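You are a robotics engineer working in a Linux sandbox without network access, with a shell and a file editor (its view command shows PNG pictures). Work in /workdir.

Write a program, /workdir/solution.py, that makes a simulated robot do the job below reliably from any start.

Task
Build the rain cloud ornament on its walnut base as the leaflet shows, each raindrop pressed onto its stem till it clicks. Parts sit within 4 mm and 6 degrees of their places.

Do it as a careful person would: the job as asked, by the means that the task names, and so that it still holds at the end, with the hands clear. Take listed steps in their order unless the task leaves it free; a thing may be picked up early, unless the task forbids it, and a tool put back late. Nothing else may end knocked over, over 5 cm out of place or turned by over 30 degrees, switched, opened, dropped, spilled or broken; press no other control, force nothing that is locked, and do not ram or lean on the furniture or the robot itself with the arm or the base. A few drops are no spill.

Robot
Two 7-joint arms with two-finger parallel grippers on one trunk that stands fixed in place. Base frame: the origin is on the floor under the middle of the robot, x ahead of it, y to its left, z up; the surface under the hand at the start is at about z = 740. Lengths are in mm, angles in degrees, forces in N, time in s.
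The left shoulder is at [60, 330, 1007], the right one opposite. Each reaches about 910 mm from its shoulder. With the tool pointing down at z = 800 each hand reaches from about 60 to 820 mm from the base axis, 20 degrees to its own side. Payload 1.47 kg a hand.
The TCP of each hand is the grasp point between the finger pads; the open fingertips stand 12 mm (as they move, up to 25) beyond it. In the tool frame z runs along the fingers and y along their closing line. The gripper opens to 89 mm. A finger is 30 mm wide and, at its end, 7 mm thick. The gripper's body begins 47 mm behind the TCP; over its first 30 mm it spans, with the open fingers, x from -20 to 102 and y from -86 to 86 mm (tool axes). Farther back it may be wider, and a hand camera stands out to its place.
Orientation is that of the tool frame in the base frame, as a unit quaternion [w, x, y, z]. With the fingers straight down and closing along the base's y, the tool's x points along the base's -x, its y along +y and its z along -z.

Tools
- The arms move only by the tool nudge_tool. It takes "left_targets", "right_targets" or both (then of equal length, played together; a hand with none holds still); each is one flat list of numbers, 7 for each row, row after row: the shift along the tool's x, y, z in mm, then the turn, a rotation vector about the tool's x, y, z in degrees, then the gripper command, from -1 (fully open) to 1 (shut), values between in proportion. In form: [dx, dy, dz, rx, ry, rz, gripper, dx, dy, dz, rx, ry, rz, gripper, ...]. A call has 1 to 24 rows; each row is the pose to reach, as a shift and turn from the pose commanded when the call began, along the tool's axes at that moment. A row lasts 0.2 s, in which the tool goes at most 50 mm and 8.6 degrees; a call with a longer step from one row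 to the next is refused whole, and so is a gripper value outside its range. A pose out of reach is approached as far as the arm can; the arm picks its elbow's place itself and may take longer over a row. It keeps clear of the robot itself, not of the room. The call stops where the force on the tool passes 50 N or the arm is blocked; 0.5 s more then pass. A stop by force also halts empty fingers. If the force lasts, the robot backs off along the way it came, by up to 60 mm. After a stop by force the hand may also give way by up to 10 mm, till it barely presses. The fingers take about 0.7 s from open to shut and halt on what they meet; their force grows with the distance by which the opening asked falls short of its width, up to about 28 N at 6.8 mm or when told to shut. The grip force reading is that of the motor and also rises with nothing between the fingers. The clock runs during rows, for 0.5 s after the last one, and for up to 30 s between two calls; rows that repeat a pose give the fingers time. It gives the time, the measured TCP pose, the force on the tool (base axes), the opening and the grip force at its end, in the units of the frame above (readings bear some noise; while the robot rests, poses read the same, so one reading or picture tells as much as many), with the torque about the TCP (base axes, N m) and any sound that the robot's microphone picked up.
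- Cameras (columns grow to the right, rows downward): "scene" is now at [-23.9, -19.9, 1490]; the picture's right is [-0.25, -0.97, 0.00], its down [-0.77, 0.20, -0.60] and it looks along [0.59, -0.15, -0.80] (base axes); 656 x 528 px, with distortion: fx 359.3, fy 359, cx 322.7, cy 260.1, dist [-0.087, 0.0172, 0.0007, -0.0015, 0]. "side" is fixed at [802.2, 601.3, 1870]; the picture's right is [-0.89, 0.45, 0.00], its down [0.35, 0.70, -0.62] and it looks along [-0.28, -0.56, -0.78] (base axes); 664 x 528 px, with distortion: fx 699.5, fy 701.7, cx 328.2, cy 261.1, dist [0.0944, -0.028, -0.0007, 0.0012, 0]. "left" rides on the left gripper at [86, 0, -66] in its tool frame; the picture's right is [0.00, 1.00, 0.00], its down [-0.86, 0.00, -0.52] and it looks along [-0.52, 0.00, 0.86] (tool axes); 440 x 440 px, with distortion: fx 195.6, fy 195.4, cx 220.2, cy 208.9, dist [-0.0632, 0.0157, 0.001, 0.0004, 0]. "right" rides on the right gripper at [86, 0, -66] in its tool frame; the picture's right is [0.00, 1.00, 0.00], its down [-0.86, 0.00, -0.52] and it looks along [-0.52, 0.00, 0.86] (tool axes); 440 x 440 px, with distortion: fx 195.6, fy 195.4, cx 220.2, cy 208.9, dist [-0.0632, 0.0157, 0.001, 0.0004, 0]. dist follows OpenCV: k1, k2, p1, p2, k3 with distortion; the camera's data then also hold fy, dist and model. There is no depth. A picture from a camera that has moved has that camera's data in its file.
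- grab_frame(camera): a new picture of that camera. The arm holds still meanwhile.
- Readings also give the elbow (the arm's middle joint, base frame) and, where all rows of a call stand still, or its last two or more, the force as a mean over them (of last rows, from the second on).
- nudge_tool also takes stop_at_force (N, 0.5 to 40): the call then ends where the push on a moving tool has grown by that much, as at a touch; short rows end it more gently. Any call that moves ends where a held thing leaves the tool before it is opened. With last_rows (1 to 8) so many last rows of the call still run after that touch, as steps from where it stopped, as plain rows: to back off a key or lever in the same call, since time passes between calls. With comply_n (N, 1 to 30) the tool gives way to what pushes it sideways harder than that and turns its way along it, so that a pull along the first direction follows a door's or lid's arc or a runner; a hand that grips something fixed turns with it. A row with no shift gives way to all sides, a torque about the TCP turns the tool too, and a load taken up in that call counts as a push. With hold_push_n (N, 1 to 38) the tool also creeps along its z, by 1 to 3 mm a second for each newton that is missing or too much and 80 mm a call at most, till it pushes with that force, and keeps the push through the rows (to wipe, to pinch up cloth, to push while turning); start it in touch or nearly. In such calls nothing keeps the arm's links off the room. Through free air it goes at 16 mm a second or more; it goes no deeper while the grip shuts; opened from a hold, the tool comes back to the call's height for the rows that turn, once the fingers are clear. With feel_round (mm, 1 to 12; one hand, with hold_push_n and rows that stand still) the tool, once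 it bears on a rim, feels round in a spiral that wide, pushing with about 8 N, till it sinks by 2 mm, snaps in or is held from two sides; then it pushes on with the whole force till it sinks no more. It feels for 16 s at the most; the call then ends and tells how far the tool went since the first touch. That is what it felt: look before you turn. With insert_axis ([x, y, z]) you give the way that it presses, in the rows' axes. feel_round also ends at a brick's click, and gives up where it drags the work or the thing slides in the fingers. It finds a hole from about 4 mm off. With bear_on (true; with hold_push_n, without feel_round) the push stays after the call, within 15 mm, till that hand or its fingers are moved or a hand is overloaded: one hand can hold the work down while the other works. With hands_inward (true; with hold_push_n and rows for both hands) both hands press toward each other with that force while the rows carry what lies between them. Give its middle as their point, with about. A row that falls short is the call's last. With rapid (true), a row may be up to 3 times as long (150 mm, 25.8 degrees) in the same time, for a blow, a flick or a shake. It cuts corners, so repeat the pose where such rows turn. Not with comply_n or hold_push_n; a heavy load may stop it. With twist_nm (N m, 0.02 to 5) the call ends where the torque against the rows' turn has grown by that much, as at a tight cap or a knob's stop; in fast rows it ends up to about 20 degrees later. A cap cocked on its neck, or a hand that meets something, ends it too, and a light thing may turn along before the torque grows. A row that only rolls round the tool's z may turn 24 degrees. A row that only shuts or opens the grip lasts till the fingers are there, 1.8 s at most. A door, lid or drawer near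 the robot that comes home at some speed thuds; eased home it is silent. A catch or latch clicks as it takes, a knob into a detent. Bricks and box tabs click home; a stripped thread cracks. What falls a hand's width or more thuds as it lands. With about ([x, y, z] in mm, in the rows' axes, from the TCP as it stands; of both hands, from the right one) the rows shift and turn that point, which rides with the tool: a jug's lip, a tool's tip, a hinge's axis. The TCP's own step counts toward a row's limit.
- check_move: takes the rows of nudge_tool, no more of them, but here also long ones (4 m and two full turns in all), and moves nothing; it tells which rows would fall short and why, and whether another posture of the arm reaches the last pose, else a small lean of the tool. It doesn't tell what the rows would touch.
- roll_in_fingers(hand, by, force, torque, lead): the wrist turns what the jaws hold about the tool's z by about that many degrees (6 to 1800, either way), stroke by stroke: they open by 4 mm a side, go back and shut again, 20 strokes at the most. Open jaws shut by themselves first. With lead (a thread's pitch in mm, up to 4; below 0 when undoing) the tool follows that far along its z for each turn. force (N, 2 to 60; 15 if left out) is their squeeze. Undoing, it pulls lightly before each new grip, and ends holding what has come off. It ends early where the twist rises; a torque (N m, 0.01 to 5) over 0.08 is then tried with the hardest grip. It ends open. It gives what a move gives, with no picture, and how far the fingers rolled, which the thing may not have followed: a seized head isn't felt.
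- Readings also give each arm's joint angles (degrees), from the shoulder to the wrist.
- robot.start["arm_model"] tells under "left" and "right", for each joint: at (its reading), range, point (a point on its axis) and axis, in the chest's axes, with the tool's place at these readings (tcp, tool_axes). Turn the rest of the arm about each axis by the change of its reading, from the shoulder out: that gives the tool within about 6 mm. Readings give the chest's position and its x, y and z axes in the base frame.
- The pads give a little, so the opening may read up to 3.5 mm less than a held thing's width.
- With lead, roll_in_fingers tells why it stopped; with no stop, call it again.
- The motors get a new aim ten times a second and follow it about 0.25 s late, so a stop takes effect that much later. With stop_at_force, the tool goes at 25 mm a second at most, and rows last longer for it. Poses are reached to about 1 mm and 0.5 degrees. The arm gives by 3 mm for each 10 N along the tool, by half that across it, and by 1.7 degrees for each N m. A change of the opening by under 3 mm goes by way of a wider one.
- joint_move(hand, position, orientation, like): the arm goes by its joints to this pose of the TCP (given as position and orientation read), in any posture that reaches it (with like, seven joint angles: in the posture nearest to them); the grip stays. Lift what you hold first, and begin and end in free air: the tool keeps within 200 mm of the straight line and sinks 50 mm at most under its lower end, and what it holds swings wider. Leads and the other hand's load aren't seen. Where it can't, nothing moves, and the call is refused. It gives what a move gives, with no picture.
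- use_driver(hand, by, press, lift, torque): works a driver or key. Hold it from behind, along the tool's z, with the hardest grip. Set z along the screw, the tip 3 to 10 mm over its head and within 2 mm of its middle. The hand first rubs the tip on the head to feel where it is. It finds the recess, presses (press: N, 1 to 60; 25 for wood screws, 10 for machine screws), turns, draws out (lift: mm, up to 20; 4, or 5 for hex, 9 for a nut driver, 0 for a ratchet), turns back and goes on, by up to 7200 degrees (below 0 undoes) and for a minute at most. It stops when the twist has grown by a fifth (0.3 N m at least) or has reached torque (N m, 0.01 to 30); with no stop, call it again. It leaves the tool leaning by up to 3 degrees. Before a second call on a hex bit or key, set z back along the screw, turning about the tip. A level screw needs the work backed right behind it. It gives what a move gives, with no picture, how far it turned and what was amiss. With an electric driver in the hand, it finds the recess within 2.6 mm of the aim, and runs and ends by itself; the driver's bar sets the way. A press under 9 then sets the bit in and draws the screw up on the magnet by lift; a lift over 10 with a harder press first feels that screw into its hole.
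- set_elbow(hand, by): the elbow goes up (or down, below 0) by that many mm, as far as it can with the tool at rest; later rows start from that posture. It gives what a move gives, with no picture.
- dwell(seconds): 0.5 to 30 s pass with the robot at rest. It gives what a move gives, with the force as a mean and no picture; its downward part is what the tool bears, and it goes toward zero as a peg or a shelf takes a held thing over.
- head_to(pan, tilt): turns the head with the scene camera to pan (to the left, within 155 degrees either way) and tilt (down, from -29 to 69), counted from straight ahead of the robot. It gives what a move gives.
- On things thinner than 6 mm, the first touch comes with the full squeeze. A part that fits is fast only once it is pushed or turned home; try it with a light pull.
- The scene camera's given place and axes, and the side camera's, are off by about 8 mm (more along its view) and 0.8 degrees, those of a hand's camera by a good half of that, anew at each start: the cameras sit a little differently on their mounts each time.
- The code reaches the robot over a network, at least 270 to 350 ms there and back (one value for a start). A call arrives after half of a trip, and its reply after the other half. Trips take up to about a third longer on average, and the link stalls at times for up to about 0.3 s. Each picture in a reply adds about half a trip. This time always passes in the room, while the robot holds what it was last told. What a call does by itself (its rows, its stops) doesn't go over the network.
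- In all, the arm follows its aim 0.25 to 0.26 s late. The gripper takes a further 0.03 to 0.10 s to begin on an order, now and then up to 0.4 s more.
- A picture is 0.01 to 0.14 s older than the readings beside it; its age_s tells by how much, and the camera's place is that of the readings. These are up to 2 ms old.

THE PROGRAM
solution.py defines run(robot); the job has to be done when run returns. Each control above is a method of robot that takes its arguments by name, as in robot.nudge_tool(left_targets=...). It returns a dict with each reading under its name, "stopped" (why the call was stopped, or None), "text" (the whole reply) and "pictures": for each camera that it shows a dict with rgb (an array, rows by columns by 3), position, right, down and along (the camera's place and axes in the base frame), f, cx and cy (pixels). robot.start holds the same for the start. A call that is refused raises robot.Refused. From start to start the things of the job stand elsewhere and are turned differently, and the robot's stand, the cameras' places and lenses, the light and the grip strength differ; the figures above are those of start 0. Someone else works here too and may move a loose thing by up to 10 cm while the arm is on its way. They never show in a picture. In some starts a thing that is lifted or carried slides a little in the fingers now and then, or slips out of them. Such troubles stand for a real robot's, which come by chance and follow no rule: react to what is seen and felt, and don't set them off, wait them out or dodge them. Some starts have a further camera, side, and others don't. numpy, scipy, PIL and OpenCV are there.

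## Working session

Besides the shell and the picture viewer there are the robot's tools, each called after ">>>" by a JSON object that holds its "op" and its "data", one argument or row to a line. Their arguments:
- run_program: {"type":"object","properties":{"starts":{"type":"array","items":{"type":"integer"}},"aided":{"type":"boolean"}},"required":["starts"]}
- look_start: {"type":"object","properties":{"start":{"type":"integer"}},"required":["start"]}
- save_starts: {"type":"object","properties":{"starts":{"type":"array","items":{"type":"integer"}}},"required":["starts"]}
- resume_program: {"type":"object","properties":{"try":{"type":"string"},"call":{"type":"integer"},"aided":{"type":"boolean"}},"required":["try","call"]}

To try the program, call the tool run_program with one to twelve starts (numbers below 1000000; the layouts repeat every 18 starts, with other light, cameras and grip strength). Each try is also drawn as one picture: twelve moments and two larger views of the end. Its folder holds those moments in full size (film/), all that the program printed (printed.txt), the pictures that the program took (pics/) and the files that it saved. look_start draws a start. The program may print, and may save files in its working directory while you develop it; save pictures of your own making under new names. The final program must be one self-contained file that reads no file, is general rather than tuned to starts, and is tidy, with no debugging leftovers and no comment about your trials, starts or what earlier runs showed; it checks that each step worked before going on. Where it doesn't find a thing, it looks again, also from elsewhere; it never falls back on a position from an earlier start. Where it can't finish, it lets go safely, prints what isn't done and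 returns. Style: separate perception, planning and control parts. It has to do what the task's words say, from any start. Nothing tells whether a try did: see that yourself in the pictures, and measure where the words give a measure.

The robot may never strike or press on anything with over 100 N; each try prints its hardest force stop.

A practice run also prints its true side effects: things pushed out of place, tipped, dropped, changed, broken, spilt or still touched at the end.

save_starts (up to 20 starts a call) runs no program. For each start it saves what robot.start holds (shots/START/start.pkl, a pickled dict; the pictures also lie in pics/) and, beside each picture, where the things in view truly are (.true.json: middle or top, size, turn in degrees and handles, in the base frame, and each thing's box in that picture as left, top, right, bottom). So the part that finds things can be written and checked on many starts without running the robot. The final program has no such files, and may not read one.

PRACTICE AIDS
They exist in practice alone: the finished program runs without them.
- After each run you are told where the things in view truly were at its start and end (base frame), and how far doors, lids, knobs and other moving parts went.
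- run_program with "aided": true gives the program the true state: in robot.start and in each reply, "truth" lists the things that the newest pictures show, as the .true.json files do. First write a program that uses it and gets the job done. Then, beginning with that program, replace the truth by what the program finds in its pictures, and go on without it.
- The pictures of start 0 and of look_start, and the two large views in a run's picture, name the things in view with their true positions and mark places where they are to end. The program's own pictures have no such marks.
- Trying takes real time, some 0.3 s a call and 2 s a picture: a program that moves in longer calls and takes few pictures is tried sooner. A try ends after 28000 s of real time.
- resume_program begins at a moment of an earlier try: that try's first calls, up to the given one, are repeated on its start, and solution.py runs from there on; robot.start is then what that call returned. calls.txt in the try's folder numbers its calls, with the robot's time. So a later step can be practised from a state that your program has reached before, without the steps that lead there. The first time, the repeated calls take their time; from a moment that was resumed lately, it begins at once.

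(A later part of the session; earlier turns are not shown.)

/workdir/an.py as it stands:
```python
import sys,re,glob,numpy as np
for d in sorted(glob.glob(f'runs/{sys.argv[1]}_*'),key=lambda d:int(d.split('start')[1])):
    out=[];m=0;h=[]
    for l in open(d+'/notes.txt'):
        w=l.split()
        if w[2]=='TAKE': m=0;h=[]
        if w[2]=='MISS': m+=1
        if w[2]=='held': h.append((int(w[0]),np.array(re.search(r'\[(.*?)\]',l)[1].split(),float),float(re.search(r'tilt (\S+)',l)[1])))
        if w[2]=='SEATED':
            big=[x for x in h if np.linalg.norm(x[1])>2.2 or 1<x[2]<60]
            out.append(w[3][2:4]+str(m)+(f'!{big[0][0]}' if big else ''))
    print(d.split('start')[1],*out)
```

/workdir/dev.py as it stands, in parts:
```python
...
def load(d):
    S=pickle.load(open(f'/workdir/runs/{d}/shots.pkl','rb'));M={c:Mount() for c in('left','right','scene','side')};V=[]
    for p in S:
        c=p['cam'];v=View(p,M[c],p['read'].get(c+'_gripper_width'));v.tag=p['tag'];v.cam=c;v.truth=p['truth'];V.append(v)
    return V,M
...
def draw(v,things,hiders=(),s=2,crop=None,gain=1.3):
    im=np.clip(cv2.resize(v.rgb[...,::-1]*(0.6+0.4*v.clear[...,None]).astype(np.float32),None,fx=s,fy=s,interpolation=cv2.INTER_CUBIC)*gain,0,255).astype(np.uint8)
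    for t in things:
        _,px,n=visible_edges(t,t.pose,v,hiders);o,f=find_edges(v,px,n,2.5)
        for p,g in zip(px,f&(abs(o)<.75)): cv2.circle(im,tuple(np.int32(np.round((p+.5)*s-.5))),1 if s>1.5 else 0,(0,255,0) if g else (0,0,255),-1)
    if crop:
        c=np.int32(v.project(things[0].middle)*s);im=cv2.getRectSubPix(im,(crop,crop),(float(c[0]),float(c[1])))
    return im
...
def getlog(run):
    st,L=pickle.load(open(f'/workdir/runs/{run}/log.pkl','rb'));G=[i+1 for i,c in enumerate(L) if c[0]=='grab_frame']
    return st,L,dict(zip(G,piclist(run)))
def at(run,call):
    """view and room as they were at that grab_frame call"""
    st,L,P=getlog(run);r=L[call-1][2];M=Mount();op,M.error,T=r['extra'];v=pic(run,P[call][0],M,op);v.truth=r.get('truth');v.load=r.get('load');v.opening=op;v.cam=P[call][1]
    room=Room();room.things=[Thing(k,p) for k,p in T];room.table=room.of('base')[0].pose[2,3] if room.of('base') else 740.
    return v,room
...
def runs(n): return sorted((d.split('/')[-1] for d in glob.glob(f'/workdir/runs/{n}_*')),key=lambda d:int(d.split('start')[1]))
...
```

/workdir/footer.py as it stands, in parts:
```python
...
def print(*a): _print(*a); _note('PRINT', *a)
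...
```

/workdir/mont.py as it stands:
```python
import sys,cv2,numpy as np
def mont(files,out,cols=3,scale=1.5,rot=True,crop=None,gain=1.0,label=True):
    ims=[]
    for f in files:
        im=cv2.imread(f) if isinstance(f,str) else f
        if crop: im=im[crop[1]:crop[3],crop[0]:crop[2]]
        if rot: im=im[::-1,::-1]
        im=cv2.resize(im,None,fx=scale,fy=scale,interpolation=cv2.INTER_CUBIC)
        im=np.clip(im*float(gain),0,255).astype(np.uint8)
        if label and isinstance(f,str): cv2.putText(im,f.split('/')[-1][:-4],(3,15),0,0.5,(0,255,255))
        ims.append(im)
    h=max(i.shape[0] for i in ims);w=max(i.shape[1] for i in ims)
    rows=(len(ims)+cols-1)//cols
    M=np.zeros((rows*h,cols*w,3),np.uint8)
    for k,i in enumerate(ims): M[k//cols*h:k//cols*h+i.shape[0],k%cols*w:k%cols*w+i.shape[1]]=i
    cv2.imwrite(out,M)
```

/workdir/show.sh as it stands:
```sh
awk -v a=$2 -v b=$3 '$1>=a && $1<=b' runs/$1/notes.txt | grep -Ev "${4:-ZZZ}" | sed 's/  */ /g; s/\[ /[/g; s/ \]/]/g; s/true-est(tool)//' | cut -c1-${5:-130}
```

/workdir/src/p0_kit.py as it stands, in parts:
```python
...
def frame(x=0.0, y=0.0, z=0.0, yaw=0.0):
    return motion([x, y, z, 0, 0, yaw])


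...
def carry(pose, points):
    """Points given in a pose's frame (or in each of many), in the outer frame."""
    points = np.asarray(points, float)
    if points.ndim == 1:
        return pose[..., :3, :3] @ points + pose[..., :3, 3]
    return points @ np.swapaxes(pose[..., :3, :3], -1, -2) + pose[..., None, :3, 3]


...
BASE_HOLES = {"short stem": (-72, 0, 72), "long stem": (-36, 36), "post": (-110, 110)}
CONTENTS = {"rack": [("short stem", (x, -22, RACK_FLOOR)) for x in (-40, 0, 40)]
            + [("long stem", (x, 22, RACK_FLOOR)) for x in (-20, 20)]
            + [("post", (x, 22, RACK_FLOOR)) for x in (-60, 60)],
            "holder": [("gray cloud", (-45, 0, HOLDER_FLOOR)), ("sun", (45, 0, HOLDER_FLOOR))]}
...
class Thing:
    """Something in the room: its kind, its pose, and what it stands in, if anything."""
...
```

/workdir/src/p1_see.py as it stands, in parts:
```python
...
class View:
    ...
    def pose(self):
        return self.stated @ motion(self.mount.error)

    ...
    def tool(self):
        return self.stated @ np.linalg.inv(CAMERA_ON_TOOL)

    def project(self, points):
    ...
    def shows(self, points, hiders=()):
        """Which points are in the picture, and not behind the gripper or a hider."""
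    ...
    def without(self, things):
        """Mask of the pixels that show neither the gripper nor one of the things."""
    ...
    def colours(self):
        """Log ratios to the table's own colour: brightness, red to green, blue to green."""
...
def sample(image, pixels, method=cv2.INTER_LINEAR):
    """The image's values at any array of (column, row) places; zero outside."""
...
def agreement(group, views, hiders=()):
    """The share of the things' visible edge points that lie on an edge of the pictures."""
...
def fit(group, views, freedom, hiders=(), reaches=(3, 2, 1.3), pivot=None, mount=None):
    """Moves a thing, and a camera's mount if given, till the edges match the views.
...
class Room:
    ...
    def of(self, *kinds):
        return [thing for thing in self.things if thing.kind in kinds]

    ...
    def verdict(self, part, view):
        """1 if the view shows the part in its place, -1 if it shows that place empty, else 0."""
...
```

>>> {"op": "run_program", "data": {
  "starts": [6,8,12,13,0,5,11,16,1,3,9],
  "aided": true
}}

```text
start 6: the program ran to its end; ended at 1424 s after 550 calls; force stops 0; side effects: none; picture: runs/027_start6/film.png
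truly, at the start (base frame, mm): walnut base middle [474.0, -213.0, 753.0], turned 0.0 degrees; brass post middle [642.0, 110.0, 832.0], turned -90.0 degrees; brass post middle [642.0, -10.0, 832.0], turned -90.0 degrees; short stem middle [598.0, 90.0, 775.0], turned -90.0 degrees; long stem middle [642.0, 70.0, 795.0], turned -90.0 degrees; short stem middle [598.0, 50.0, 775.0], turned -90.0 degrees; long stem middle [642.0, 30.0, 795.0], turned -90.0 degrees; short stem middle [598.0, 10.0, 775.0], turned -90.0 degrees; white cloud middle [733.0, -433.0, 793.0], turned -116.0 degrees; small gray cloud middle [540.0, -410.0, 779.0], turned -90.0 degrees; sun middle [540.0, -500.0, 790.0], turned -90.0 degrees; raindrop middle [375.0, 60.0, 758.0], turned 98.0 degrees; raindrop middle [704.0, -71.0, 758.0], turned -173.0 degrees; raindrop middle [665.0, -213.0, 758.0], turned -95.0 degrees; raindrop middle [631.0, -102.0, 758.0], turned 144.0 degrees; raindrop middle [460.0, 8.0, 758.0], turned 80.0 degrees
truly, at the end (base frame, mm): walnut base middle [476.0, -213.0, 753.0], turned 0.0 degrees; brass post middle [642.0, 110.0, 832.0], turned -90.0 degrees; brass post middle [642.0, -10.0, 832.0], turned -90.0 degrees; short stem middle [404.0, -212.0, 778.0], turned 178.0 degrees; long stem middle [511.0, -213.0, 798.0], turned -14.0 degrees; short stem middle [547.0, -213.0, 778.0], turned 65.0 degrees; long stem middle [439.0, -212.0, 798.0], turned -135.0 degrees; short stem middle [475.0, -213.0, 778.0], turned -120.0 degrees; white cloud middle [733.0, -433.0, 793.0], turned -116.0 degrees; small gray cloud middle [540.0, -410.0, 779.0], turned -90.0 degrees; sun middle [540.0, -500.0, 790.0], turned -90.0 degrees; raindrop middle [439.0, -212.0, 857.0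], turned 58.0 degrees; raindrop middle [511.0, -213.0, 857.0], turned -89.0 degrees; raindrop middle [475.0, -213.0, 817.0], turned -87.0 degrees; raindrop middle [547.0, -213.0, 817.0], turned 50.0 degrees; raindrop middle [404.0, -212.0, 817.0], turned 50.0 degrees
short stem at +0 mm: the short stem slipped out of the fingers
long stem at +36 mm: the long stem slipped out of the fingers
raindrop at +72 mm: the raindrop didn't click
raindrop at +36 mm: the raindrop slipped out of the fingers
raindrop at +36 mm: the long stem slipped out of the fingers
raindrop at +36 mm: the raindrop didn't click
The ornament is built.
t 1423.3 cpu 168

start 8: the program ran to its end; ended at 769 s after 303 calls; force stops 0; side effects: none; picture: runs/027_start8/film.png
truly, at the start (base frame, mm): walnut base middle [590.0, -200.0, 753.0], turned -86.0 degrees; brass post middle [642.0, 110.0, 832.0], turned -90.0 degrees; brass post middle [642.0, -10.0, 832.0], turned -90.0 degrees; short stem middle [598.0, 90.0, 775.0], turned -90.0 degrees; long stem middle [642.0, 70.0, 795.0], turned -90.0 degrees; short stem middle [598.0, 50.0, 775.0], turned -90.0 degrees; long stem middle [642.0, 30.0, 795.0], turned -90.0 degrees; short stem middle [598.0, 10.0, 775.0], turned -90.0 degrees; white cloud middle [703.0, -427.0, 793.0], turned -99.0 degrees; small gray cloud middle [540.0, -410.0, 779.0], turned -90.0 degrees; sun middle [540.0, -500.0, 790.0], turned -90.0 degrees; raindrop middle [336.0, 12.0, 758.0], turned 145.0 degrees; raindrop middle [388.0, -81.0, 758.0], turned -47.0 degrees; raindrop middle [468.0, 102.0, 758.0], turned 151.0 degrees; raindrop middle [677.0, 177.0, 758.0], turned 152.0 degrees; raindrop middle [477.0, -176.0, 758.0], turned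 -167.0 degrees
truly, at the end (base frame, mm): walnut base middle [590.0, -200.0, 753.0], turned -86.0 degrees; brass post middle [642.0, 110.0, 832.0], turned -90.0 degrees; brass post middle [642.0, -10.0, 832.0], turned -90.0 degrees; short stem middle [591.0, -200.0, 778.0], turned -117.0 degrees; long stem middle [593.0, -236.0, 798.0], turned 60.0 degrees; short stem middle [586.0, -128.0, 778.0], turned -73.0 degrees; long stem middle [588.0, -164.0, 798.0], turned -132.0 degrees; short stem middle [522.0, 0.0, 744.0], turned 143.0 degrees; white cloud middle [703.0, -427.0, 793.0], turned -99.0 degrees; small gray cloud middle [540.0, -410.0, 779.0], turned -90.0 degrees; sun middle [540.0, -500.0, 790.0], turned -90.0 degrees; raindrop middle [593.0, -236.0, 857.0], turned 78.0 degrees; raindrop middle [588.0, -164.0, 857.0], turned -65.0 degrees; raindrop middle [591.0, -200.0, 817.0], turned 116.0 degrees; raindrop middle [677.0, 177.0, 758.0], turned 152.0 degrees; raindrop middle [586.0, -128.0, 817.0], turned -175.0 degrees
short stem at +72 mm: the short stem slipped out of the fingers
short stem at +72 mm: the fingers missed the short stem
short stem at +72 mm: the fingers missed the short stem
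short stem at +72 mm: the fingers missed the short stem
short stem at +72 mm: the fingers missed the short stem
GAVE UP ('short stem', 72) short stem at +72 mm failed 5 times
long stem at +36 mm: the long stem slipped out of the fingers
GAVE UP ('raindrop', 72) ('short stem', 72)
Not done: short stem at +72 mm; raindrop at +72 mm
t 768.6 cpu 95

start 12: the program ran to its end; ended at 914 s after 349 calls; force stops 0; side effects: none; picture: runs/027_start12/film.png
truly, at the start (base frame, mm): walnut base middle [570.0, -326.0, 753.0], turned 179.0 degrees; brass post middle [692.0, 60.0, 832.0], turned -90.0 degrees; brass post middle [692.0, -60.0, 832.0], turned -90.0 degrees; short stem middle [648.0, 40.0, 775.0], turned -90.0 degrees; long stem middle [692.0, 20.0, 795.0], turned -90.0 degrees; short stem middle [648.0, 0.0, 775.0], turned -90.0 degrees; long stem middle [692.0, -20.0, 795.0], turned -90.0 degrees; short stem middle [648.0, -40.0, 775.0], turned -90.0 degrees; white cloud middle [675.0, -533.0, 793.0], turned -84.0 degrees; small gray cloud middle [590.0, -460.0, 779.0], turned -90.0 degrees; sun middle [590.0, -550.0, 790.0], turned -90.0 degrees; raindrop middle [456.0, -54.0, 758.0], turned -74.0 degrees; raindrop middle [549.0, -241.0, 758.0], turned -72.0 degrees; raindrop middle [596.0, -106.0, 758.0], turned 78.0 degrees; raindrop middle [683.0, -158.0, 758.0], turned 8.0 degrees; raindrop middle [534.0, -75.0, 758.0], turned -132.0 degrees
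truly, at the end (base frame, mm): walnut base middle [570.0, -326.0, 753.0], turned 179.0 degrees; brass post middle [692.0, 60.0, 832.0], turned -90.0 degrees; brass post middle [692.0, -60.0, 832.0], turned -90.0 degrees; short stem middle [570.0, -326.0, 778.0], turned -119.0 degrees; long stem middle [606.0, -327.0, 798.0], turned -60.0 degrees; short stem middle [641.0, -327.0, 778.0], turned -121.0 degrees; long stem middle [533.0, -326.0, 798.0], turned 14.0 degrees; short stem middle [577.0, -77.0, 744.0], turned -62.0 degrees; white cloud middle [675.0, -533.0, 793.0], turned -84.0 degrees; small gray cloud middle [590.0, -460.0, 779.0], turned -90.0 degrees; sun middle [590.0, -550.0, 790.0], turned -90.0 degrees; raindrop middle [641.0, -327.0, 817.0], turned -103.0 degrees; raindrop middle [545.0, -239.0, 758.0], turned -71.0 degrees; raindrop middle [533.0, -326.0, 857.0], turned -76.0 degrees; raindrop middle [606.0, -327.0, 857.0], turned -21.0 degrees; raindrop middle [570.0, -326.0, 817.0], turned -115.0 degrees
short stem at +72 mm: the short stem slipped out of the fingers
short stem at +72 mm: the fingers missed the short stem
short stem at +72 mm: the fingers missed the short stem
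short stem at +72 mm: the fingers missed the short stem
short stem at +72 mm: the fingers missed the short stem
GAVE UP ('short stem', 72) short stem at +72 mm failed 5 times
long stem at +36 mm: the long stem slipped out of the fingers
GAVE UP ('raindrop', 72) ('short stem', 72)
raindrop at +36 mm: the raindrop didn't click
Not done: short stem at +72 mm; raindrop at +72 mm
t 913.4 cpu 90

start 13: the program ran to its end; ended at 916 s after 347 calls; force stops 0; side effects: none; picture: runs/027_start13/film.png
truly, at the start (base frame, mm): walnut base middle [580.0, -204.0, 753.0], turned -90.0 degrees; brass post middle [642.0, 110.0, 832.0], turned -90.0 degrees; brass post middle [642.0, -10.0, 832.0], turned -90.0 degrees; short stem middle [598.0, 90.0, 775.0], turned -90.0 degrees; long stem middle [642.0, 70.0, 795.0], turned -90.0 degrees; short stem middle [598.0, 50.0, 775.0], turned -90.0 degrees; long stem middle [642.0, 30.0, 795.0], turned -90.0 degrees; short stem middle [598.0, 10.0, 775.0], turned -90.0 degrees; white cloud middle [720.0, -402.0, 793.0], turned -102.0 degrees; small gray cloud middle [540.0, -410.0, 779.0], turned -90.0 degrees; sun middle [540.0, -500.0, 790.0], turned -90.0 degrees; raindrop middle [710.0, 95.0, 758.0], turned 130.0 degrees; raindrop middle [715.0, -64.0, 758.0], turned -39.0 degrees; raindrop middle [545.0, 138.0, 758.0], turned 22.0 degrees; raindrop middle [394.0, 66.0, 758.0], turned 97.0 degrees; raindrop middle [432.0, -394.0, 758.0], turned 118.0 degrees
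truly, at the end (base frame, mm): walnut base middle [581.0, -204.0, 753.0], turned -90.0 degrees; brass post middle [642.0, 110.0, 832.0], turned -90.0 degrees; brass post middle [642.0, -10.0, 832.0], turned -90.0 degrees; short stem middle [580.0, -132.0, 778.0], turned -104.0 degrees; long stem middle [581.0, -240.0, 798.0], turned 144.0 degrees; short stem middle [581.0, -276.0, 778.0], turned -30.0 degrees; long stem middle [580.0, -168.0, 798.0], turned -135.0 degrees; short stem middle [581.0, -204.0, 778.0], turned -122.0 degrees; white cloud middle [720.0, -402.0, 793.0], turned -102.0 degrees; small gray cloud middle [540.0, -410.0, 779.0], turned -90.0 degrees; sun middle [540.0, -500.0, 790.0], turned -90.0 degrees; raindrop middle [581.0, -240.0, 857.0], turned 1.0 degrees; raindrop middle [581.0, -276.0, 817.0], turned -22.0 degrees; raindrop middle [580.0, -168.0, 857.0], turned -63.0 degrees; raindrop middle [581.0, -204.0, 817.0], turned 50.0 degrees; raindrop middle [580.0, -132.0, 817.0], turned 148.0 degrees
short stem at -72 mm: the short stem slipped out of the fingers
short stem at +72 mm: the short stem slipped out of the fingers
long stem at +36 mm: the long stem slipped out of the fingers
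The ornament is built.
t 915.7 cpu 188

start 0: the program ran to its end; ended at 663 s after 261 calls; force stops 0; side effects: none; picture: runs/027_start0/film.png
truly, at the start (base frame, mm): walnut base middle [422.0, -240.0, 753.0], turned -168.0 degrees; brass post middle [642.0, 110.0, 832.0], turned -90.0 degrees; brass post middle [642.0, -10.0, 832.0], turned -90.0 degrees; short stem middle [598.0, 90.0, 775.0], turned -90.0 degrees; long stem middle [642.0, 70.0, 795.0], turned -90.0 degrees; short stem middle [598.0, 50.0, 775.0], turned -90.0 degrees; long stem middle [642.0, 30.0, 795.0], turned -90.0 degrees; short stem middle [598.0, 10.0, 775.0], turned -90.0 degrees; white cloud middle [707.0, -408.0, 793.0], turned -86.0 degrees; small gray cloud middle [540.0, -410.0, 779.0], turned -90.0 degrees; sun middle [540.0, -500.0, 790.0], turned -90.0 degrees; raindrop middle [605.0, -239.0, 758.0], turned -68.0 degrees; raindrop middle [466.0, 200.0, 758.0], turned -175.0 degrees; raindrop middle [630.0, -181.0, 758.0], turned 31.0 degrees; raindrop middle [494.0, 98.0, 758.0], turned -146.0 degrees; raindrop middle [503.0, -86.0, 758.0], turned 9.0 degrees
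truly, at the end (base frame, mm): walnut base middle [423.0, -240.0, 753.0], turned -168.0 degrees; brass post middle [642.0, 110.0, 832.0], turned -90.0 degrees; brass post middle [642.0, -10.0, 832.0], turned -90.0 degrees; short stem middle [353.0, -254.0, 778.0], turned -83.0 degrees; long stem middle [388.0, -247.0, 798.0], turned 42.0 degrees; short stem middle [494.0, -225.0, 778.0], turned -108.0 degrees; long stem middle [459.0, -232.0, 798.0], turned -122.0 degrees; short stem middle [424.0, -240.0, 778.0], turned 147.0 degrees; white cloud middle [707.0, -408.0, 793.0], turned -86.0 degrees; small gray cloud middle [540.0, -410.0, 779.0], turned -90.0 degrees; sun middle [540.0, -500.0, 790.0], turned -90.0 degrees; raindrop middle [353.0, -254.0, 817.0], turned -64.0 degrees; raindrop middle [459.0, -232.0, 857.0], turned 136.0 degrees; raindrop middle [494.0, -225.0, 817.0], turned 30.0 degrees; raindrop middle [388.0, -247.0, 857.0], turned 135.0 degrees; raindrop middle [424.0, -240.0, 817.0], turned -10.0 degrees
short stem at +0 mm: the short stem slipped out of the fingers
long stem at -36 mm: the long stem slipped out of the fingers
The ornament is built.
t 662.5 cpu 85

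start 5: the program ran to its end; ended at 743 s after 303 calls; force stops 0; side effects: none; picture: runs/027_start5/film.png
truly, at the start (base frame, mm): walnut base middle [450.0, -180.0, 753.0], turned -15.0 degrees; brass post middle [642.0, 110.0, 832.0], turned -90.0 degrees; brass post middle [642.0, -10.0, 832.0], turned -90.0 degrees; short stem middle [598.0, 90.0, 775.0], turned -90.0 degrees; long stem middle [642.0, 70.0, 795.0], turned -90.0 degrees; short stem middle [598.0, 50.0, 775.0], turned -90.0 degrees; long stem middle [642.0, 30.0, 795.0], turned -90.0 degrees; short stem middle [598.0, 10.0, 775.0], turned -90.0 degrees; white cloud middle [642.0, -451.0, 793.0], turned -87.0 degrees; small gray cloud middle [540.0, -410.0, 779.0], turned -90.0 degrees; sun middle [540.0, -500.0, 790.0], turned -90.0 degrees; raindrop middle [796.0, 67.0, 758.0], turned 179.0 degrees; raindrop middle [710.0, 101.0, 758.0], turned -68.0 degrees; raindrop middle [384.0, 33.0, 758.0], turned -38.0 degrees; raindrop middle [471.0, -348.0, 758.0], turned -62.0 degrees; raindrop middle [447.0, -56.0, 758.0], turned -167.0 degrees
truly, at the end (base frame, mm): walnut base middle [451.0, -179.0, 753.0], turned -14.0 degrees; brass post middle [642.0, 110.0, 832.0], turned -90.0 degrees; brass post middle [642.0, -10.0, 832.0], turned -90.0 degrees; short stem middle [381.0, -161.0, 778.0], turned 166.0 degrees; long stem middle [416.0, -170.0, 798.0], turned 1.0 degrees; short stem middle [451.0, -179.0, 778.0], turned -104.0 degrees; long stem middle [486.0, -188.0, 798.0], turned -20.0 degrees; short stem middle [521.0, -197.0, 778.0], turned -150.0 degrees; white cloud middle [642.0, -451.0, 793.0], turned -87.0 degrees; small gray cloud middle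 [540.0, -410.0, 779.0], turned -90.0 degrees; sun middle [540.0, -500.0, 790.0], turned -90.0 degrees; raindrop middle [486.0, -188.0, 857.0], turned 3.0 degrees; raindrop middle [416.0, -170.0, 857.0], turned -149.0 degrees; raindrop middle [381.0, -161.0, 817.0], turned -55.0 degrees; raindrop middle [521.0, -197.0, 817.0], turned -45.0 degrees; raindrop middle [451.0, -179.0, 817.0], turned -179.0 degrees
short stem at +72 mm: the short stem slipped out of the fingers
long stem at -36 mm: the long stem slipped out of the fingers
The ornament is built.
t 743.1 cpu 85

start 11: the program ran to its end; ended at 944 s after 374 calls; force stops 0; side effects: none; picture: runs/027_start11/film.png
truly, at the start (base frame, mm): walnut base middle [538.0, -144.0, 753.0], turned -4.0 degrees; brass post middle [692.0, 110.0, 832.0], turned -90.0 degrees; brass post middle [692.0, -10.0, 832.0], turned -90.0 degrees; short stem middle [648.0, 90.0, 775.0], turned -90.0 degrees; long stem middle [692.0, 70.0, 795.0], turned -90.0 degrees; short stem middle [648.0, 50.0, 775.0], turned -90.0 degrees; long stem middle [692.0, 30.0, 795.0], turned -90.0 degrees; short stem middle [648.0, 10.0, 775.0], turned -90.0 degrees; white cloud middle [720.0, -415.0, 793.0], turned -66.0 degrees; small gray cloud middle [590.0, -410.0, 779.0], turned -90.0 degrees; sun middle [590.0, -500.0, 790.0], turned -90.0 degrees; raindrop middle [536.0, 144.0, 758.0], turned -12.0 degrees; raindrop middle [757.0, -147.0, 758.0], turned -122.0 degrees; raindrop middle [750.0, 145.0, 758.0], turned -160.0 degrees; raindrop middle [558.0, 63.0, 758.0], turned 125.0 degrees; raindrop middle [544.0, -424.0, 758.0], turned -43.0 degrees
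truly, at the end (base frame, mm): walnut base middle [538.0, -144.0, 753.0], turned -4.0 degrees; brass post middle [692.0, 110.0, 832.0], turned -90.0 degrees; brass post middle [692.0, -10.0, 832.0], turned -90.0 degrees; short stem middle [538.0, -144.0, 778.0], turned -109.0 degrees; long stem middle [502.0, -141.0, 798.0], turned -71.0 degrees; short stem middle [466.0, -139.0, 778.0], turned -94.0 degrees; long stem middle [574.0, -146.0, 798.0], turned -94.0 degrees; short stem middle [610.0, -149.0, 778.0], turned 166.0 degrees; white cloud middle [720.0, -415.0, 793.0], turned -66.0 degrees; small gray cloud middle [590.0, -410.0, 779.0], turned -90.0 degrees; sun middle [590.0, -500.0, 790.0], turned -90.0 degrees; raindrop middle [466.0, -139.0, 817.0], turned -17.0 degrees; raindrop middle [610.0, -149.0, 817.0], turned -7.0 degrees; raindrop middle [574.0, -146.0, 857.0], turned -82.0 degrees; raindrop middle [538.0, -144.0, 817.0], turned 123.0 degrees; raindrop middle [502.0, -141.0, 857.0], turned -43.0 degrees
short stem at +72 mm: the short stem slipped out of the fingers
long stem at -36 mm: the long stem slipped out of the fingers
raindrop at +72 mm: the raindrop didn't click
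The ornament is built.
t 944.0 cpu 72

start 16: the program ran to its end; ended at 1044 s after 418 calls; force stops 0; side effects: none; picture: runs/027_start16/film.png
truly, at the start (base frame, mm): walnut base middle [614.0, -302.0, 753.0], turned 90.0 degrees; brass post middle [642.0, 110.0, 832.0], turned -90.0 degrees; brass post middle [642.0, -10.0, 832.0], turned -90.0 degrees; short stem middle [598.0, 90.0, 775.0], turned -90.0 degrees; long stem middle [642.0, 70.0, 795.0], turned -90.0 degrees; short stem middle [598.0, 50.0, 775.0], turned -90.0 degrees; long stem middle [642.0, 30.0, 795.0], turned -90.0 degrees; short stem middle [598.0, 10.0, 775.0], turned -90.0 degrees; white cloud middle [700.0, -401.0, 793.0], turned -87.0 degrees; small gray cloud middle [540.0, -410.0, 779.0], turned -90.0 degrees; sun middle [540.0, -500.0, 790.0], turned -90.0 degrees; raindrop middle [452.0, -38.0, 758.0], turned 117.0 degrees; raindrop middle [585.0, -69.0, 758.0], turned -170.0 degrees; raindrop middle [426.0, -102.0, 758.0], turned -81.0 degrees; raindrop middle [506.0, 175.0, 758.0], turned -95.0 degrees; raindrop middle [469.0, -189.0, 758.0], turned -13.0 degrees
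truly, at the end (base frame, mm): walnut base middle [614.0, -301.0, 753.0], turned 90.0 degrees; brass post middle [642.0, 110.0, 832.0], turned -90.0 degrees; brass post middle [642.0, -10.0, 832.0], turned -90.0 degrees; short stem middle [615.0, -301.0, 778.0], turned -121.0 degrees; long stem middle [614.0, -265.0, 798.0], turned 72.0 degrees; short stem middle [615.0, -373.0, 778.0], turned -139.0 degrees; long stem middle [614.0, -337.0, 798.0], turned -135.0 degrees; short stem middle [615.0, -229.0, 778.0], turned 108.0 degrees; white cloud middle [700.0, -401.0, 793.0], turned -87.0 degrees; small gray cloud middle [540.0, -410.0, 779.0], turned -90.0 degrees; sun middle [540.0, -500.0, 790.0], turned -90.0 degrees; raindrop middle [614.0, -337.0, 857.0], turned 101.0 degrees; raindrop middle [615.0, -373.0, 817.0], turned -171.0 degrees; raindrop middle [615.0, -229.0, 817.0], turned -15.0 degrees; raindrop middle [614.0, -265.0, 857.0], turned 60.0 degrees; raindrop middle [615.0, -301.0, 817.0], turned -31.0 degrees
short stem at +72 mm: the short stem slipped out of the fingers
long stem at +36 mm: the long stem slipped out of the fingers
raindrop at -72 mm: the raindrop is no longer where it was
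raindrop at +72 mm: the raindrop slipped out of the fingers
raindrop at +72 mm: the raindrop didn't click
short stem at +72 mm: the short stem slipped out of the fingers
The ornament is built.
t 1043.6 cpu 153

start 1: the program ran to its end; ended at 2042 s after 807 calls; force stops 0; side effects: none; picture: runs/027_start1/film.png
truly, at the start (base frame, mm): walnut base middle [585.0, -260.0, 753.0], turned -90.0 degrees; brass post middle [642.0, 60.0, 832.0], turned -90.0 degrees; brass post middle [642.0, -60.0, 832.0], turned -90.0 degrees; short stem middle [598.0, 40.0, 775.0], turned -90.0 degrees; long stem middle [642.0, 20.0, 795.0], turned -90.0 degrees; short stem middle [598.0, 0.0, 775.0], turned -90.0 degrees; long stem middle [642.0, -20.0, 795.0], turned -90.0 degrees; short stem middle [598.0, -40.0, 775.0], turned -90.0 degrees; white cloud middle [671.0, -351.0, 793.0], turned -86.0 degrees; small gray cloud middle [540.0, -460.0, 779.0], turned -90.0 degrees; sun middle [540.0, -550.0, 790.0], turned -90.0 degrees; raindrop middle [382.0, -30.0, 758.0], turned 172.0 degrees; raindrop middle [515.0, -77.0, 758.0], turned 115.0 degrees; raindrop middle [380.0, -278.0, 758.0], turned -170.0 degrees; raindrop middle [707.0, -13.0, 758.0], turned -55.0 degrees; raindrop middle [699.0, -179.0, 758.0], turned 164.0 degrees
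truly, at the end (base frame, mm): walnut base middle [585.0, -260.0, 753.0], turned -90.0 degrees; brass post middle [585.0, -370.0, 835.0], turned -120.0 degrees; brass post middle [585.0, -150.0, 835.0], turned -92.0 degrees; short stem middle [598.0, 40.0, 775.0], turned -90.0 degrees; long stem middle [642.0, 20.0, 795.0], turned -90.0 degrees; short stem middle [598.0, 0.0, 775.0], turned -90.0 degrees; long stem middle [642.0, -20.0, 795.0], turned -90.0 degrees; short stem middle [598.0, -40.0, 775.0], turned -90.0 degrees; white cloud middle [586.0, -260.0, 956.0], turned -90.0 degrees; small gray cloud middle [585.0, -200.0, 1002.0], turned -90.0 degrees; sun middle [576.0, -442.0, 764.0], turned -75.0 degrees; raindrop middle [382.0, -30.0, 758.0], turned 172.0 degrees; raindrop middle [515.0, -77.0, 758.0], turned 115.0 degrees; raindrop middle [380.0, -278.0, 758.0], turned -170.0 degrees; raindrop middle [707.0, -13.0, 758.0], turned -55.0 degrees; raindrop middle [699.0, -179.0, 758.0], turned 164.0 degrees
post at -110 mm: the post slipped out of the fingers
sun at +60 mm: the sun slipped out of the fingers
sun at +60 mm: no loose sun is to be seen
sun at +60 mm: no loose sun is to be seen
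sun at +60 mm: no loose sun is to be seen
sun at +60 mm: no loose sun is to be seen
GAVE UP ('sun', 60.0) sun at +60 mm failed 5 times
gray cloud at -60 mm: the gray cloud slipped out of the fingers
Not done: sun at +60 mm
t 2042.3 cpu 301

start 3: the program ran to its end; ended at 1671 s after 676 calls; force stops 0; side effects: none; picture: runs/027_start3/film.png
truly, at the start (base frame, mm): walnut base middle [579.0, -186.0, 753.0], turned 86.0 degrees; brass post middle [642.0, 110.0, 832.0], turned -90.0 degrees; brass post middle [642.0, -10.0, 832.0], turned -90.0 degrees; short stem middle [598.0, 90.0, 775.0], turned -90.0 degrees; long stem middle [642.0, 70.0, 795.0], turned -90.0 degrees; short stem middle [598.0, 50.0, 775.0], turned -90.0 degrees; long stem middle [642.0, 30.0, 795.0], turned -90.0 degrees; short stem middle [598.0, 10.0, 775.0], turned -90.0 degrees; white cloud middle [728.0, -444.0, 793.0], turned -62.0 degrees; small gray cloud middle [540.0, -410.0, 779.0], turned -90.0 degrees; sun middle [540.0, -500.0, 790.0], turned -90.0 degrees; raindrop middle [527.0, 66.0, 758.0], turned 56.0 degrees; raindrop middle [447.0, -204.0, 758.0], turned 116.0 degrees; raindrop middle [476.0, -155.0, 758.0], turned 71.0 degrees; raindrop middle [482.0, 199.0, 758.0], turned 16.0 degrees; raindrop middle [417.0, -395.0, 758.0], turned 148.0 degrees
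truly, at the end (base frame, mm): walnut base middle [578.0, -187.0, 753.0], turned 86.0 degrees; brass post middle [570.0, -296.0, 835.0], turned -125.0 degrees; brass post middle [589.0, -77.0, 836.0], turned -7.0 degrees; short stem middle [598.0, 90.0, 775.0], turned -90.0 degrees; long stem middle [642.0, 70.0, 795.0], turned -90.0 degrees; short stem middle [598.0, 50.0, 775.0], turned -90.0 degrees; long stem middle [642.0, 30.0, 795.0], turned -90.0 degrees; short stem middle [598.0, 10.0, 775.0], turned -90.0 degrees; white cloud middle [582.0, -187.0, 956.0], turned 85.0 degrees; small gray cloud middle [578.0, -247.0, 1002.0], turned 85.0 degrees; sun middle [541.0, -487.0, 782.0], turned -93.0 degrees; raindrop middle [527.0, 66.0, 758.0], turned 56.0 degrees; raindrop middle [447.0, -204.0, 758.0], turned 116.0 degrees; raindrop middle [476.0, -155.0, 758.0], turned 71.0 degrees; raindrop middle [482.0, 199.0, 758.0], turned 16.0 degrees; raindrop middle [417.0, -395.0, 758.0], turned 148.0 degrees
post at -110 mm: the post slipped out of the fingers
sun at +60 mm: the sun slipped out of the fingers
sun at +60 mm: no loose sun is to be seen
sun at +60 mm: no loose sun is to be seen
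sun at +60 mm: no loose sun is to be seen
sun at +60 mm: no loose sun is to be seen
GAVE UP ('sun', 60.0) sun at +60 mm failed 5 times
gray cloud at -60 mm: the gray cloud slipped out of the fingers
Not done: sun at +60 mm
t 1671.3 cpu 218

start 9: the program ran to its end; ended at 2137 s after 901 calls; force stops 0; side effects: none; picture: runs/027_start9/film.png
truly, at the start (base frame, mm): walnut base middle [379.0, -283.0, 753.0], turned -168.0 degrees; brass post middle [642.0, 110.0, 832.0], turned -90.0 degrees; brass post middle [642.0, -10.0, 832.0], turned -90.0 degrees; short stem middle [598.0, 90.0, 775.0], turned -90.0 degrees; long stem middle [642.0, 70.0, 795.0], turned -90.0 degrees; short stem middle [598.0, 50.0, 775.0], turned -90.0 degrees; long stem middle [642.0, 30.0, 795.0], turned -90.0 degrees; short stem middle [598.0, 10.0, 775.0], turned -90.0 degrees; white cloud middle [655.0, -443.0, 793.0], turned -114.0 degrees; small gray cloud middle [540.0, -410.0, 779.0], turned -90.0 degrees; sun middle [540.0, -500.0, 790.0], turned -90.0 degrees; raindrop middle [519.0, 102.0, 758.0], turned 158.0 degrees; raindrop middle [314.0, 17.0, 758.0], turned 112.0 degrees; raindrop middle [603.0, -245.0, 758.0], turned -25.0 degrees; raindrop middle [351.0, -155.0, 758.0], turned -169.0 degrees; raindrop middle [410.0, -57.0, 758.0], turned 91.0 degrees
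truly, at the end (base frame, mm): walnut base middle [379.0, -282.0, 753.0], turned -168.0 degrees; brass post middle [271.0, -305.0, 835.0], turned -3.0 degrees; brass post middle [487.0, -260.0, 835.0], turned 12.0 degrees; short stem middle [598.0, 90.0, 775.0], turned -90.0 degrees; long stem middle [642.0, 70.0, 795.0], turned -90.0 degrees; short stem middle [598.0, 50.0, 775.0], turned -90.0 degrees; long stem middle [642.0, 30.0, 795.0], turned -90.0 degrees; short stem middle [598.0, 10.0, 775.0], turned -90.0 degrees; white cloud middle [379.0, -283.0, 956.0], turned -168.0 degrees; small gray cloud middle [438.0, -270.0, 1002.0], turned -167.0 degrees; sun middle [478.0, -523.0, 745.0], turned 21.0 degrees; raindrop middle [519.0, 102.0, 758.0], turned 158.0 degrees; raindrop middle [314.0, 17.0, 758.0], turned 112.0 degrees; raindrop middle [603.0, -245.0, 758.0], turned -25.0 degrees; raindrop middle [351.0, -155.0, 758.0], turned -169.0 degrees; raindrop middle [410.0, -57.0, 758.0], turned 91.0 degrees
post at -110 mm: the post slipped out of the fingers
sun at +60 mm: the sun slipped out of the fingers
sun at +60 mm: no loose sun is to be seen
sun at +60 mm: no loose sun is to be seen
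sun at +60 mm: no loose sun is to be seen
sun at +60 mm: no loose sun is to be seen
GAVE UP ('sun', 60.0) sun at +60 mm failed 5 times
gray cloud at -60 mm: the gray cloud slipped out of the fingers
Not done: sun at +60 mm
t 2137.3 cpu 335
```

```bash
cd /workdir; cp -r src src_027; python an.py 027; for s in 8 12 9; do echo $s; grep -E "SEARCH|FOUND|TAKE|PRINT|FORCED" runs/027_start$s/notes.txt | grep -A8 -m1 -E "FORCED (short|sun)" | sed "s/'size.*'yaw'//; s/'foot_top.*//; s/  */ /g" | cut -c1-170; done
```

```text
0 sh0 sh0 sh0 lo0 lo0 ra0 ra0 ra0 ra0 ra0!247
1 po0 po0 wh0 gr0
3 po0 po0!86 wh0!107 gr0
5 sh0 sh0 sh0 lo0 lo0!152 ra0 ra0 ra0 ra0 ra0
6 sh0 sh0 sh0 lo0 lo0 ra0 ra0 sh0 ra0 ra0 lo0 lo0 ra0
8 sh0 sh0 lo0 lo0!220 ra0 ra0 ra0 ra0
9 po1!52 po0 wh0 gr0
11 sh0 sh0 sh0 lo0 lo0 ra0 ra0 sh0 ra0 ra0 ra0
12 sh0 sh0 lo0 lo0!203 ra0 ra0 ra0 lo0 ra0
13 sh0 sh0 sh0 lo0 lo0 ra0 ra0 ra0 ra0 ra0
16 sh0 sh0 sh0 lo0 lo0!173 ra0 ra0 sh0 ra0 ra0 ra0!403
8
78 t195 FORCED short stem
78 t195 PRINT short stem at +72 mm: the short stem slipped out of the fingers
81 t200 SEARCH short stem [518.5 -42.8 903.7]
89 t218 FOUND True [599.3 11. 775.5] [0.0, 0.0, 1.0] {'name': 'short stem', 'centre': [522.0, 0.0, 744.0], : 143.0, 'tilt': 90, 
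89 t218 TAKE r short stem [597. 12. 803.] yaw150 tilt-15 cost1.4
94 t237 PRINT short stem at +72 mm: the fingers missed the short stem
97 t243 SEARCH short stem [599.3 11. 745.5]
105 t265 FOUND True [599.3 91. 775.5] [0.0, 0.0, 1.0] {'name': 'short stem', 'centre': [522.0, 0.0, 744.0], : 143.0, 'tilt': 90, 
105 t265 TAKE r short stem [597. 92. 803.] yaw165 tilt-15 cost1.2
12
77 t203 FORCED short stem
77 t203 PRINT short stem at +72 mm: the short stem slipped out of the fingers
80 t208 SEARCH short stem [ 598.2 -100.2 874.7]
87 t228 FOUND True [648.6 0.3 774.6] [0.0, 0.0, 1.0] {'name': 'short stem', 'centre': [577.0, -77.0, 744.0], : -62.0, 'tilt': 90, 
87 t228 TAKE r short stem [647. 0. 802.] yaw-0 tilt7 cost1.0
91 t241 PRINT short stem at +72 mm: the fingers missed the short stem
94 t246 SEARCH short stem [648.6 0.3 744.6]
98 t257 FOUND True [648.6 40.3 774.6] [0.0, 0.0, 1.0] {'name': 'short stem', 'centre': [577.0, -77.0, 744.0], : -62.0, 'tilt': 90, 
98 t257 TAKE r short stem [646. 41. 802.] yaw165 tilt-15 cost1.2
9
112 t261 FORCED sun
112 t261 PRINT sun at +60 mm: the sun slipped out of the fingers
115 t266 SEARCH sun [ 539.4 -498.7 973.9]
235 t547 FOUND False [ 378.5 -281.9 956.1] [0.0, 0.0, 1.0] {'name': 'sun', 'centre': [495.0, -489.0, 769.0], : -11.0, 'tilt': 92, 
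235 t547 SEARCH sun [ 378.5 -281.9 753.1]
378 t885 FOUND False [ 378.5 -281.9 956.1] [0.0, 0.0, 1.0] {'name': 'sun', 'centre': [495.0, -489.0, 769.0], : -11.0, 'tilt': 92, 
378 t885 PRINT sun at +60 mm: no loose sun is to be seen
381 t891 SEARCH sun [ 378.5 -281.9 753.1]
511 t1202 FOUND False [ 378.5 -281.9 956.1] [0.0, 0.0, 1.0] {'name': 'sun', 'centre': [495.0, -489.0, 769.0], : -11.0, 'tilt': 92, 
```

```bash
cd /workdir && ./show.sh 027_start8 81 106 'feel|tight' 100; cat > t55.py <<'E'
from dev import *
run='027_start8';ims=[]
for c in [c for c in getlog(run)[2] if 81<c<=89]:
    v,room=at(run,c);t=Thing('short stem',frame(599.3,11,745.5));tw=Thing(t.kind,t.pose)
    fit([tw],[v],(1.5,1.5,1,0,0,0),room.things);print(c,room.verdict(t,v),agreement([tw],[v],room.things),(tw.pose-t.pose)[:3,3])
    ims.append(draw(v,[tw],room.things,s=3,crop=300))
cv2.imwrite('/tmp/a.png',np.hstack(ims))
E
python t55.py
```

```text
81 t200 SEARCH short stem [518.5 -42.8 903.7]
89 t218 tally short stem (1, 1) 3
89 t218 tally short stem (2, 1) 3
89 t218 FOUND True [599.3 11. 775.5] [0.0, 0.0, 1.0] {'name': 'short stem', 'centre': [522.0, 0.0, 7
89 t218 TAKE r short stem [597. 12. 803.] yaw150 tilt-15 cost1.4
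94 t237 PRINT short stem at +72 mm: the fingers missed the short stem
97 t243 SEARCH short stem [599.3 11. 745.5]
105 t265 tally short stem (2, 1) 3
105 t265 FOUND True [599.3 91. 775.5] [0.0, 0.0, 1.0] {'name': 'short stem', 'centre': [522.0, 0.0, 
105 t265 TAKE r short stem [597. 92. 803.] yaw165 tilt-15 cost1.2
83 -1 0.14492753623188406 [-0.17 -0.43 -0.01]
86 1 0.6428571428571429 [-1.19 -0.75  0.2 ]
89 1 0.7571428571428571 [-0.27  1.13  0.27]
```

View /tmp/a.png

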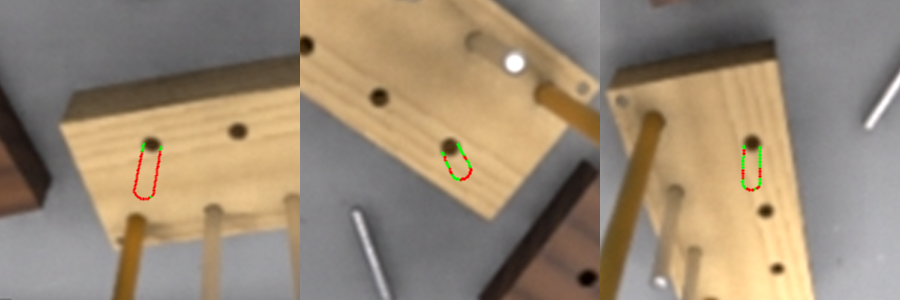

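```bash
cd /workdir && cat > t56.py <<'E'
from dev import *
D=collections.defaultdict(list)
ring=np.array([frame(yaw=a)[:3,0] for a in range(0,360,30)])
for run in runs('027')[::2]+runs('025')[::2]:
    st,L,P=getlog(run)
    for c in [c for c in P if 20<c<170 and P[c][1]!='scene']:
        v,room=at(run,c)
        if not room.of('rack'): continue
        if v.load: v.clear=v.without([Thing(v.load[0],v.tool@v.load[1])])
        rack,base=room.of('rack')[0],room.of('base')[0]
        seats=[Thing(k,rack.pose@frame(*p),rack) for k,p in CONTENTS['rack']]+[Thing(k,base.pose@frame(x,0,8),base) for k,xs in BASE_HOLES.items() for x in xs]
        for s in seats:
            own=[t for t in room.of(s.kind) if np.linalg.norm(t.middle-s.middle)<6];others=[t for t in room.things if t not in own]
            mouth=np.r_[s.pose[:2,3],carry(s.support.pose,s.support.shape.corners)[:,2].max()+0.5];d=np.linalg.norm(v.eye-mouth)
            if d>420 or not v.shows(mouth+2*ring,others).all(): continue
            inner=sample(v.colours[...,0],v.project(np.vstack([mouth+1.5*ring,mouth])));outer=sample(v.colours[...,0],v.project(mouth+9*ring))
            D[s.support.kind,s.kind[-4:],bool(own)].append(inner.min()-np.median(outer))
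for k,v in sorted(D.items()): print(k,len(v),np.quantile(v,[0,.01,.05,.25,.5,.75,.95,.99,1]))
E
python t56.py
```

```text
('base', 'post', False) 244 [-2.91 -2.84 -2.6  -2.22 -1.85 -1.47 -0.51 -0.03  0.44]
('base', 'post', True) 35 [-1.67 -1.6  -1.41 -1.19 -1.03 -0.78 -0.38 -0.34 -0.32]
('base', 'stem', False) 447 [-3.03 -2.87 -2.65 -2.17 -1.71 -1.1  -0.36  0.07  0.12]
('base', 'stem', True) 279 [-1.24 -1.05 -0.95 -0.71 -0.52 -0.39 -0.23  0.26  0.72]
('rack', 'post', False) 12 [-1.35 -1.35 -1.35 -1.27 -1.09 -1.05 -1.01 -1.   -1.  ]
('rack', 'post', True) 191 [-1.07 -0.92 -0.86 -0.72 -0.6  -0.45 -0.17  0.02  0.07]
('rack', 'stem', False) 197 [-1.87 -1.68 -1.62 -1.37 -1.21 -0.94 -0.46 -0.26 -0.24]
('rack', 'stem', True) 327 [-0.64 -0.61 -0.52 -0.41 -0.34 -0.26 -0.06  0.02  0.06]
```

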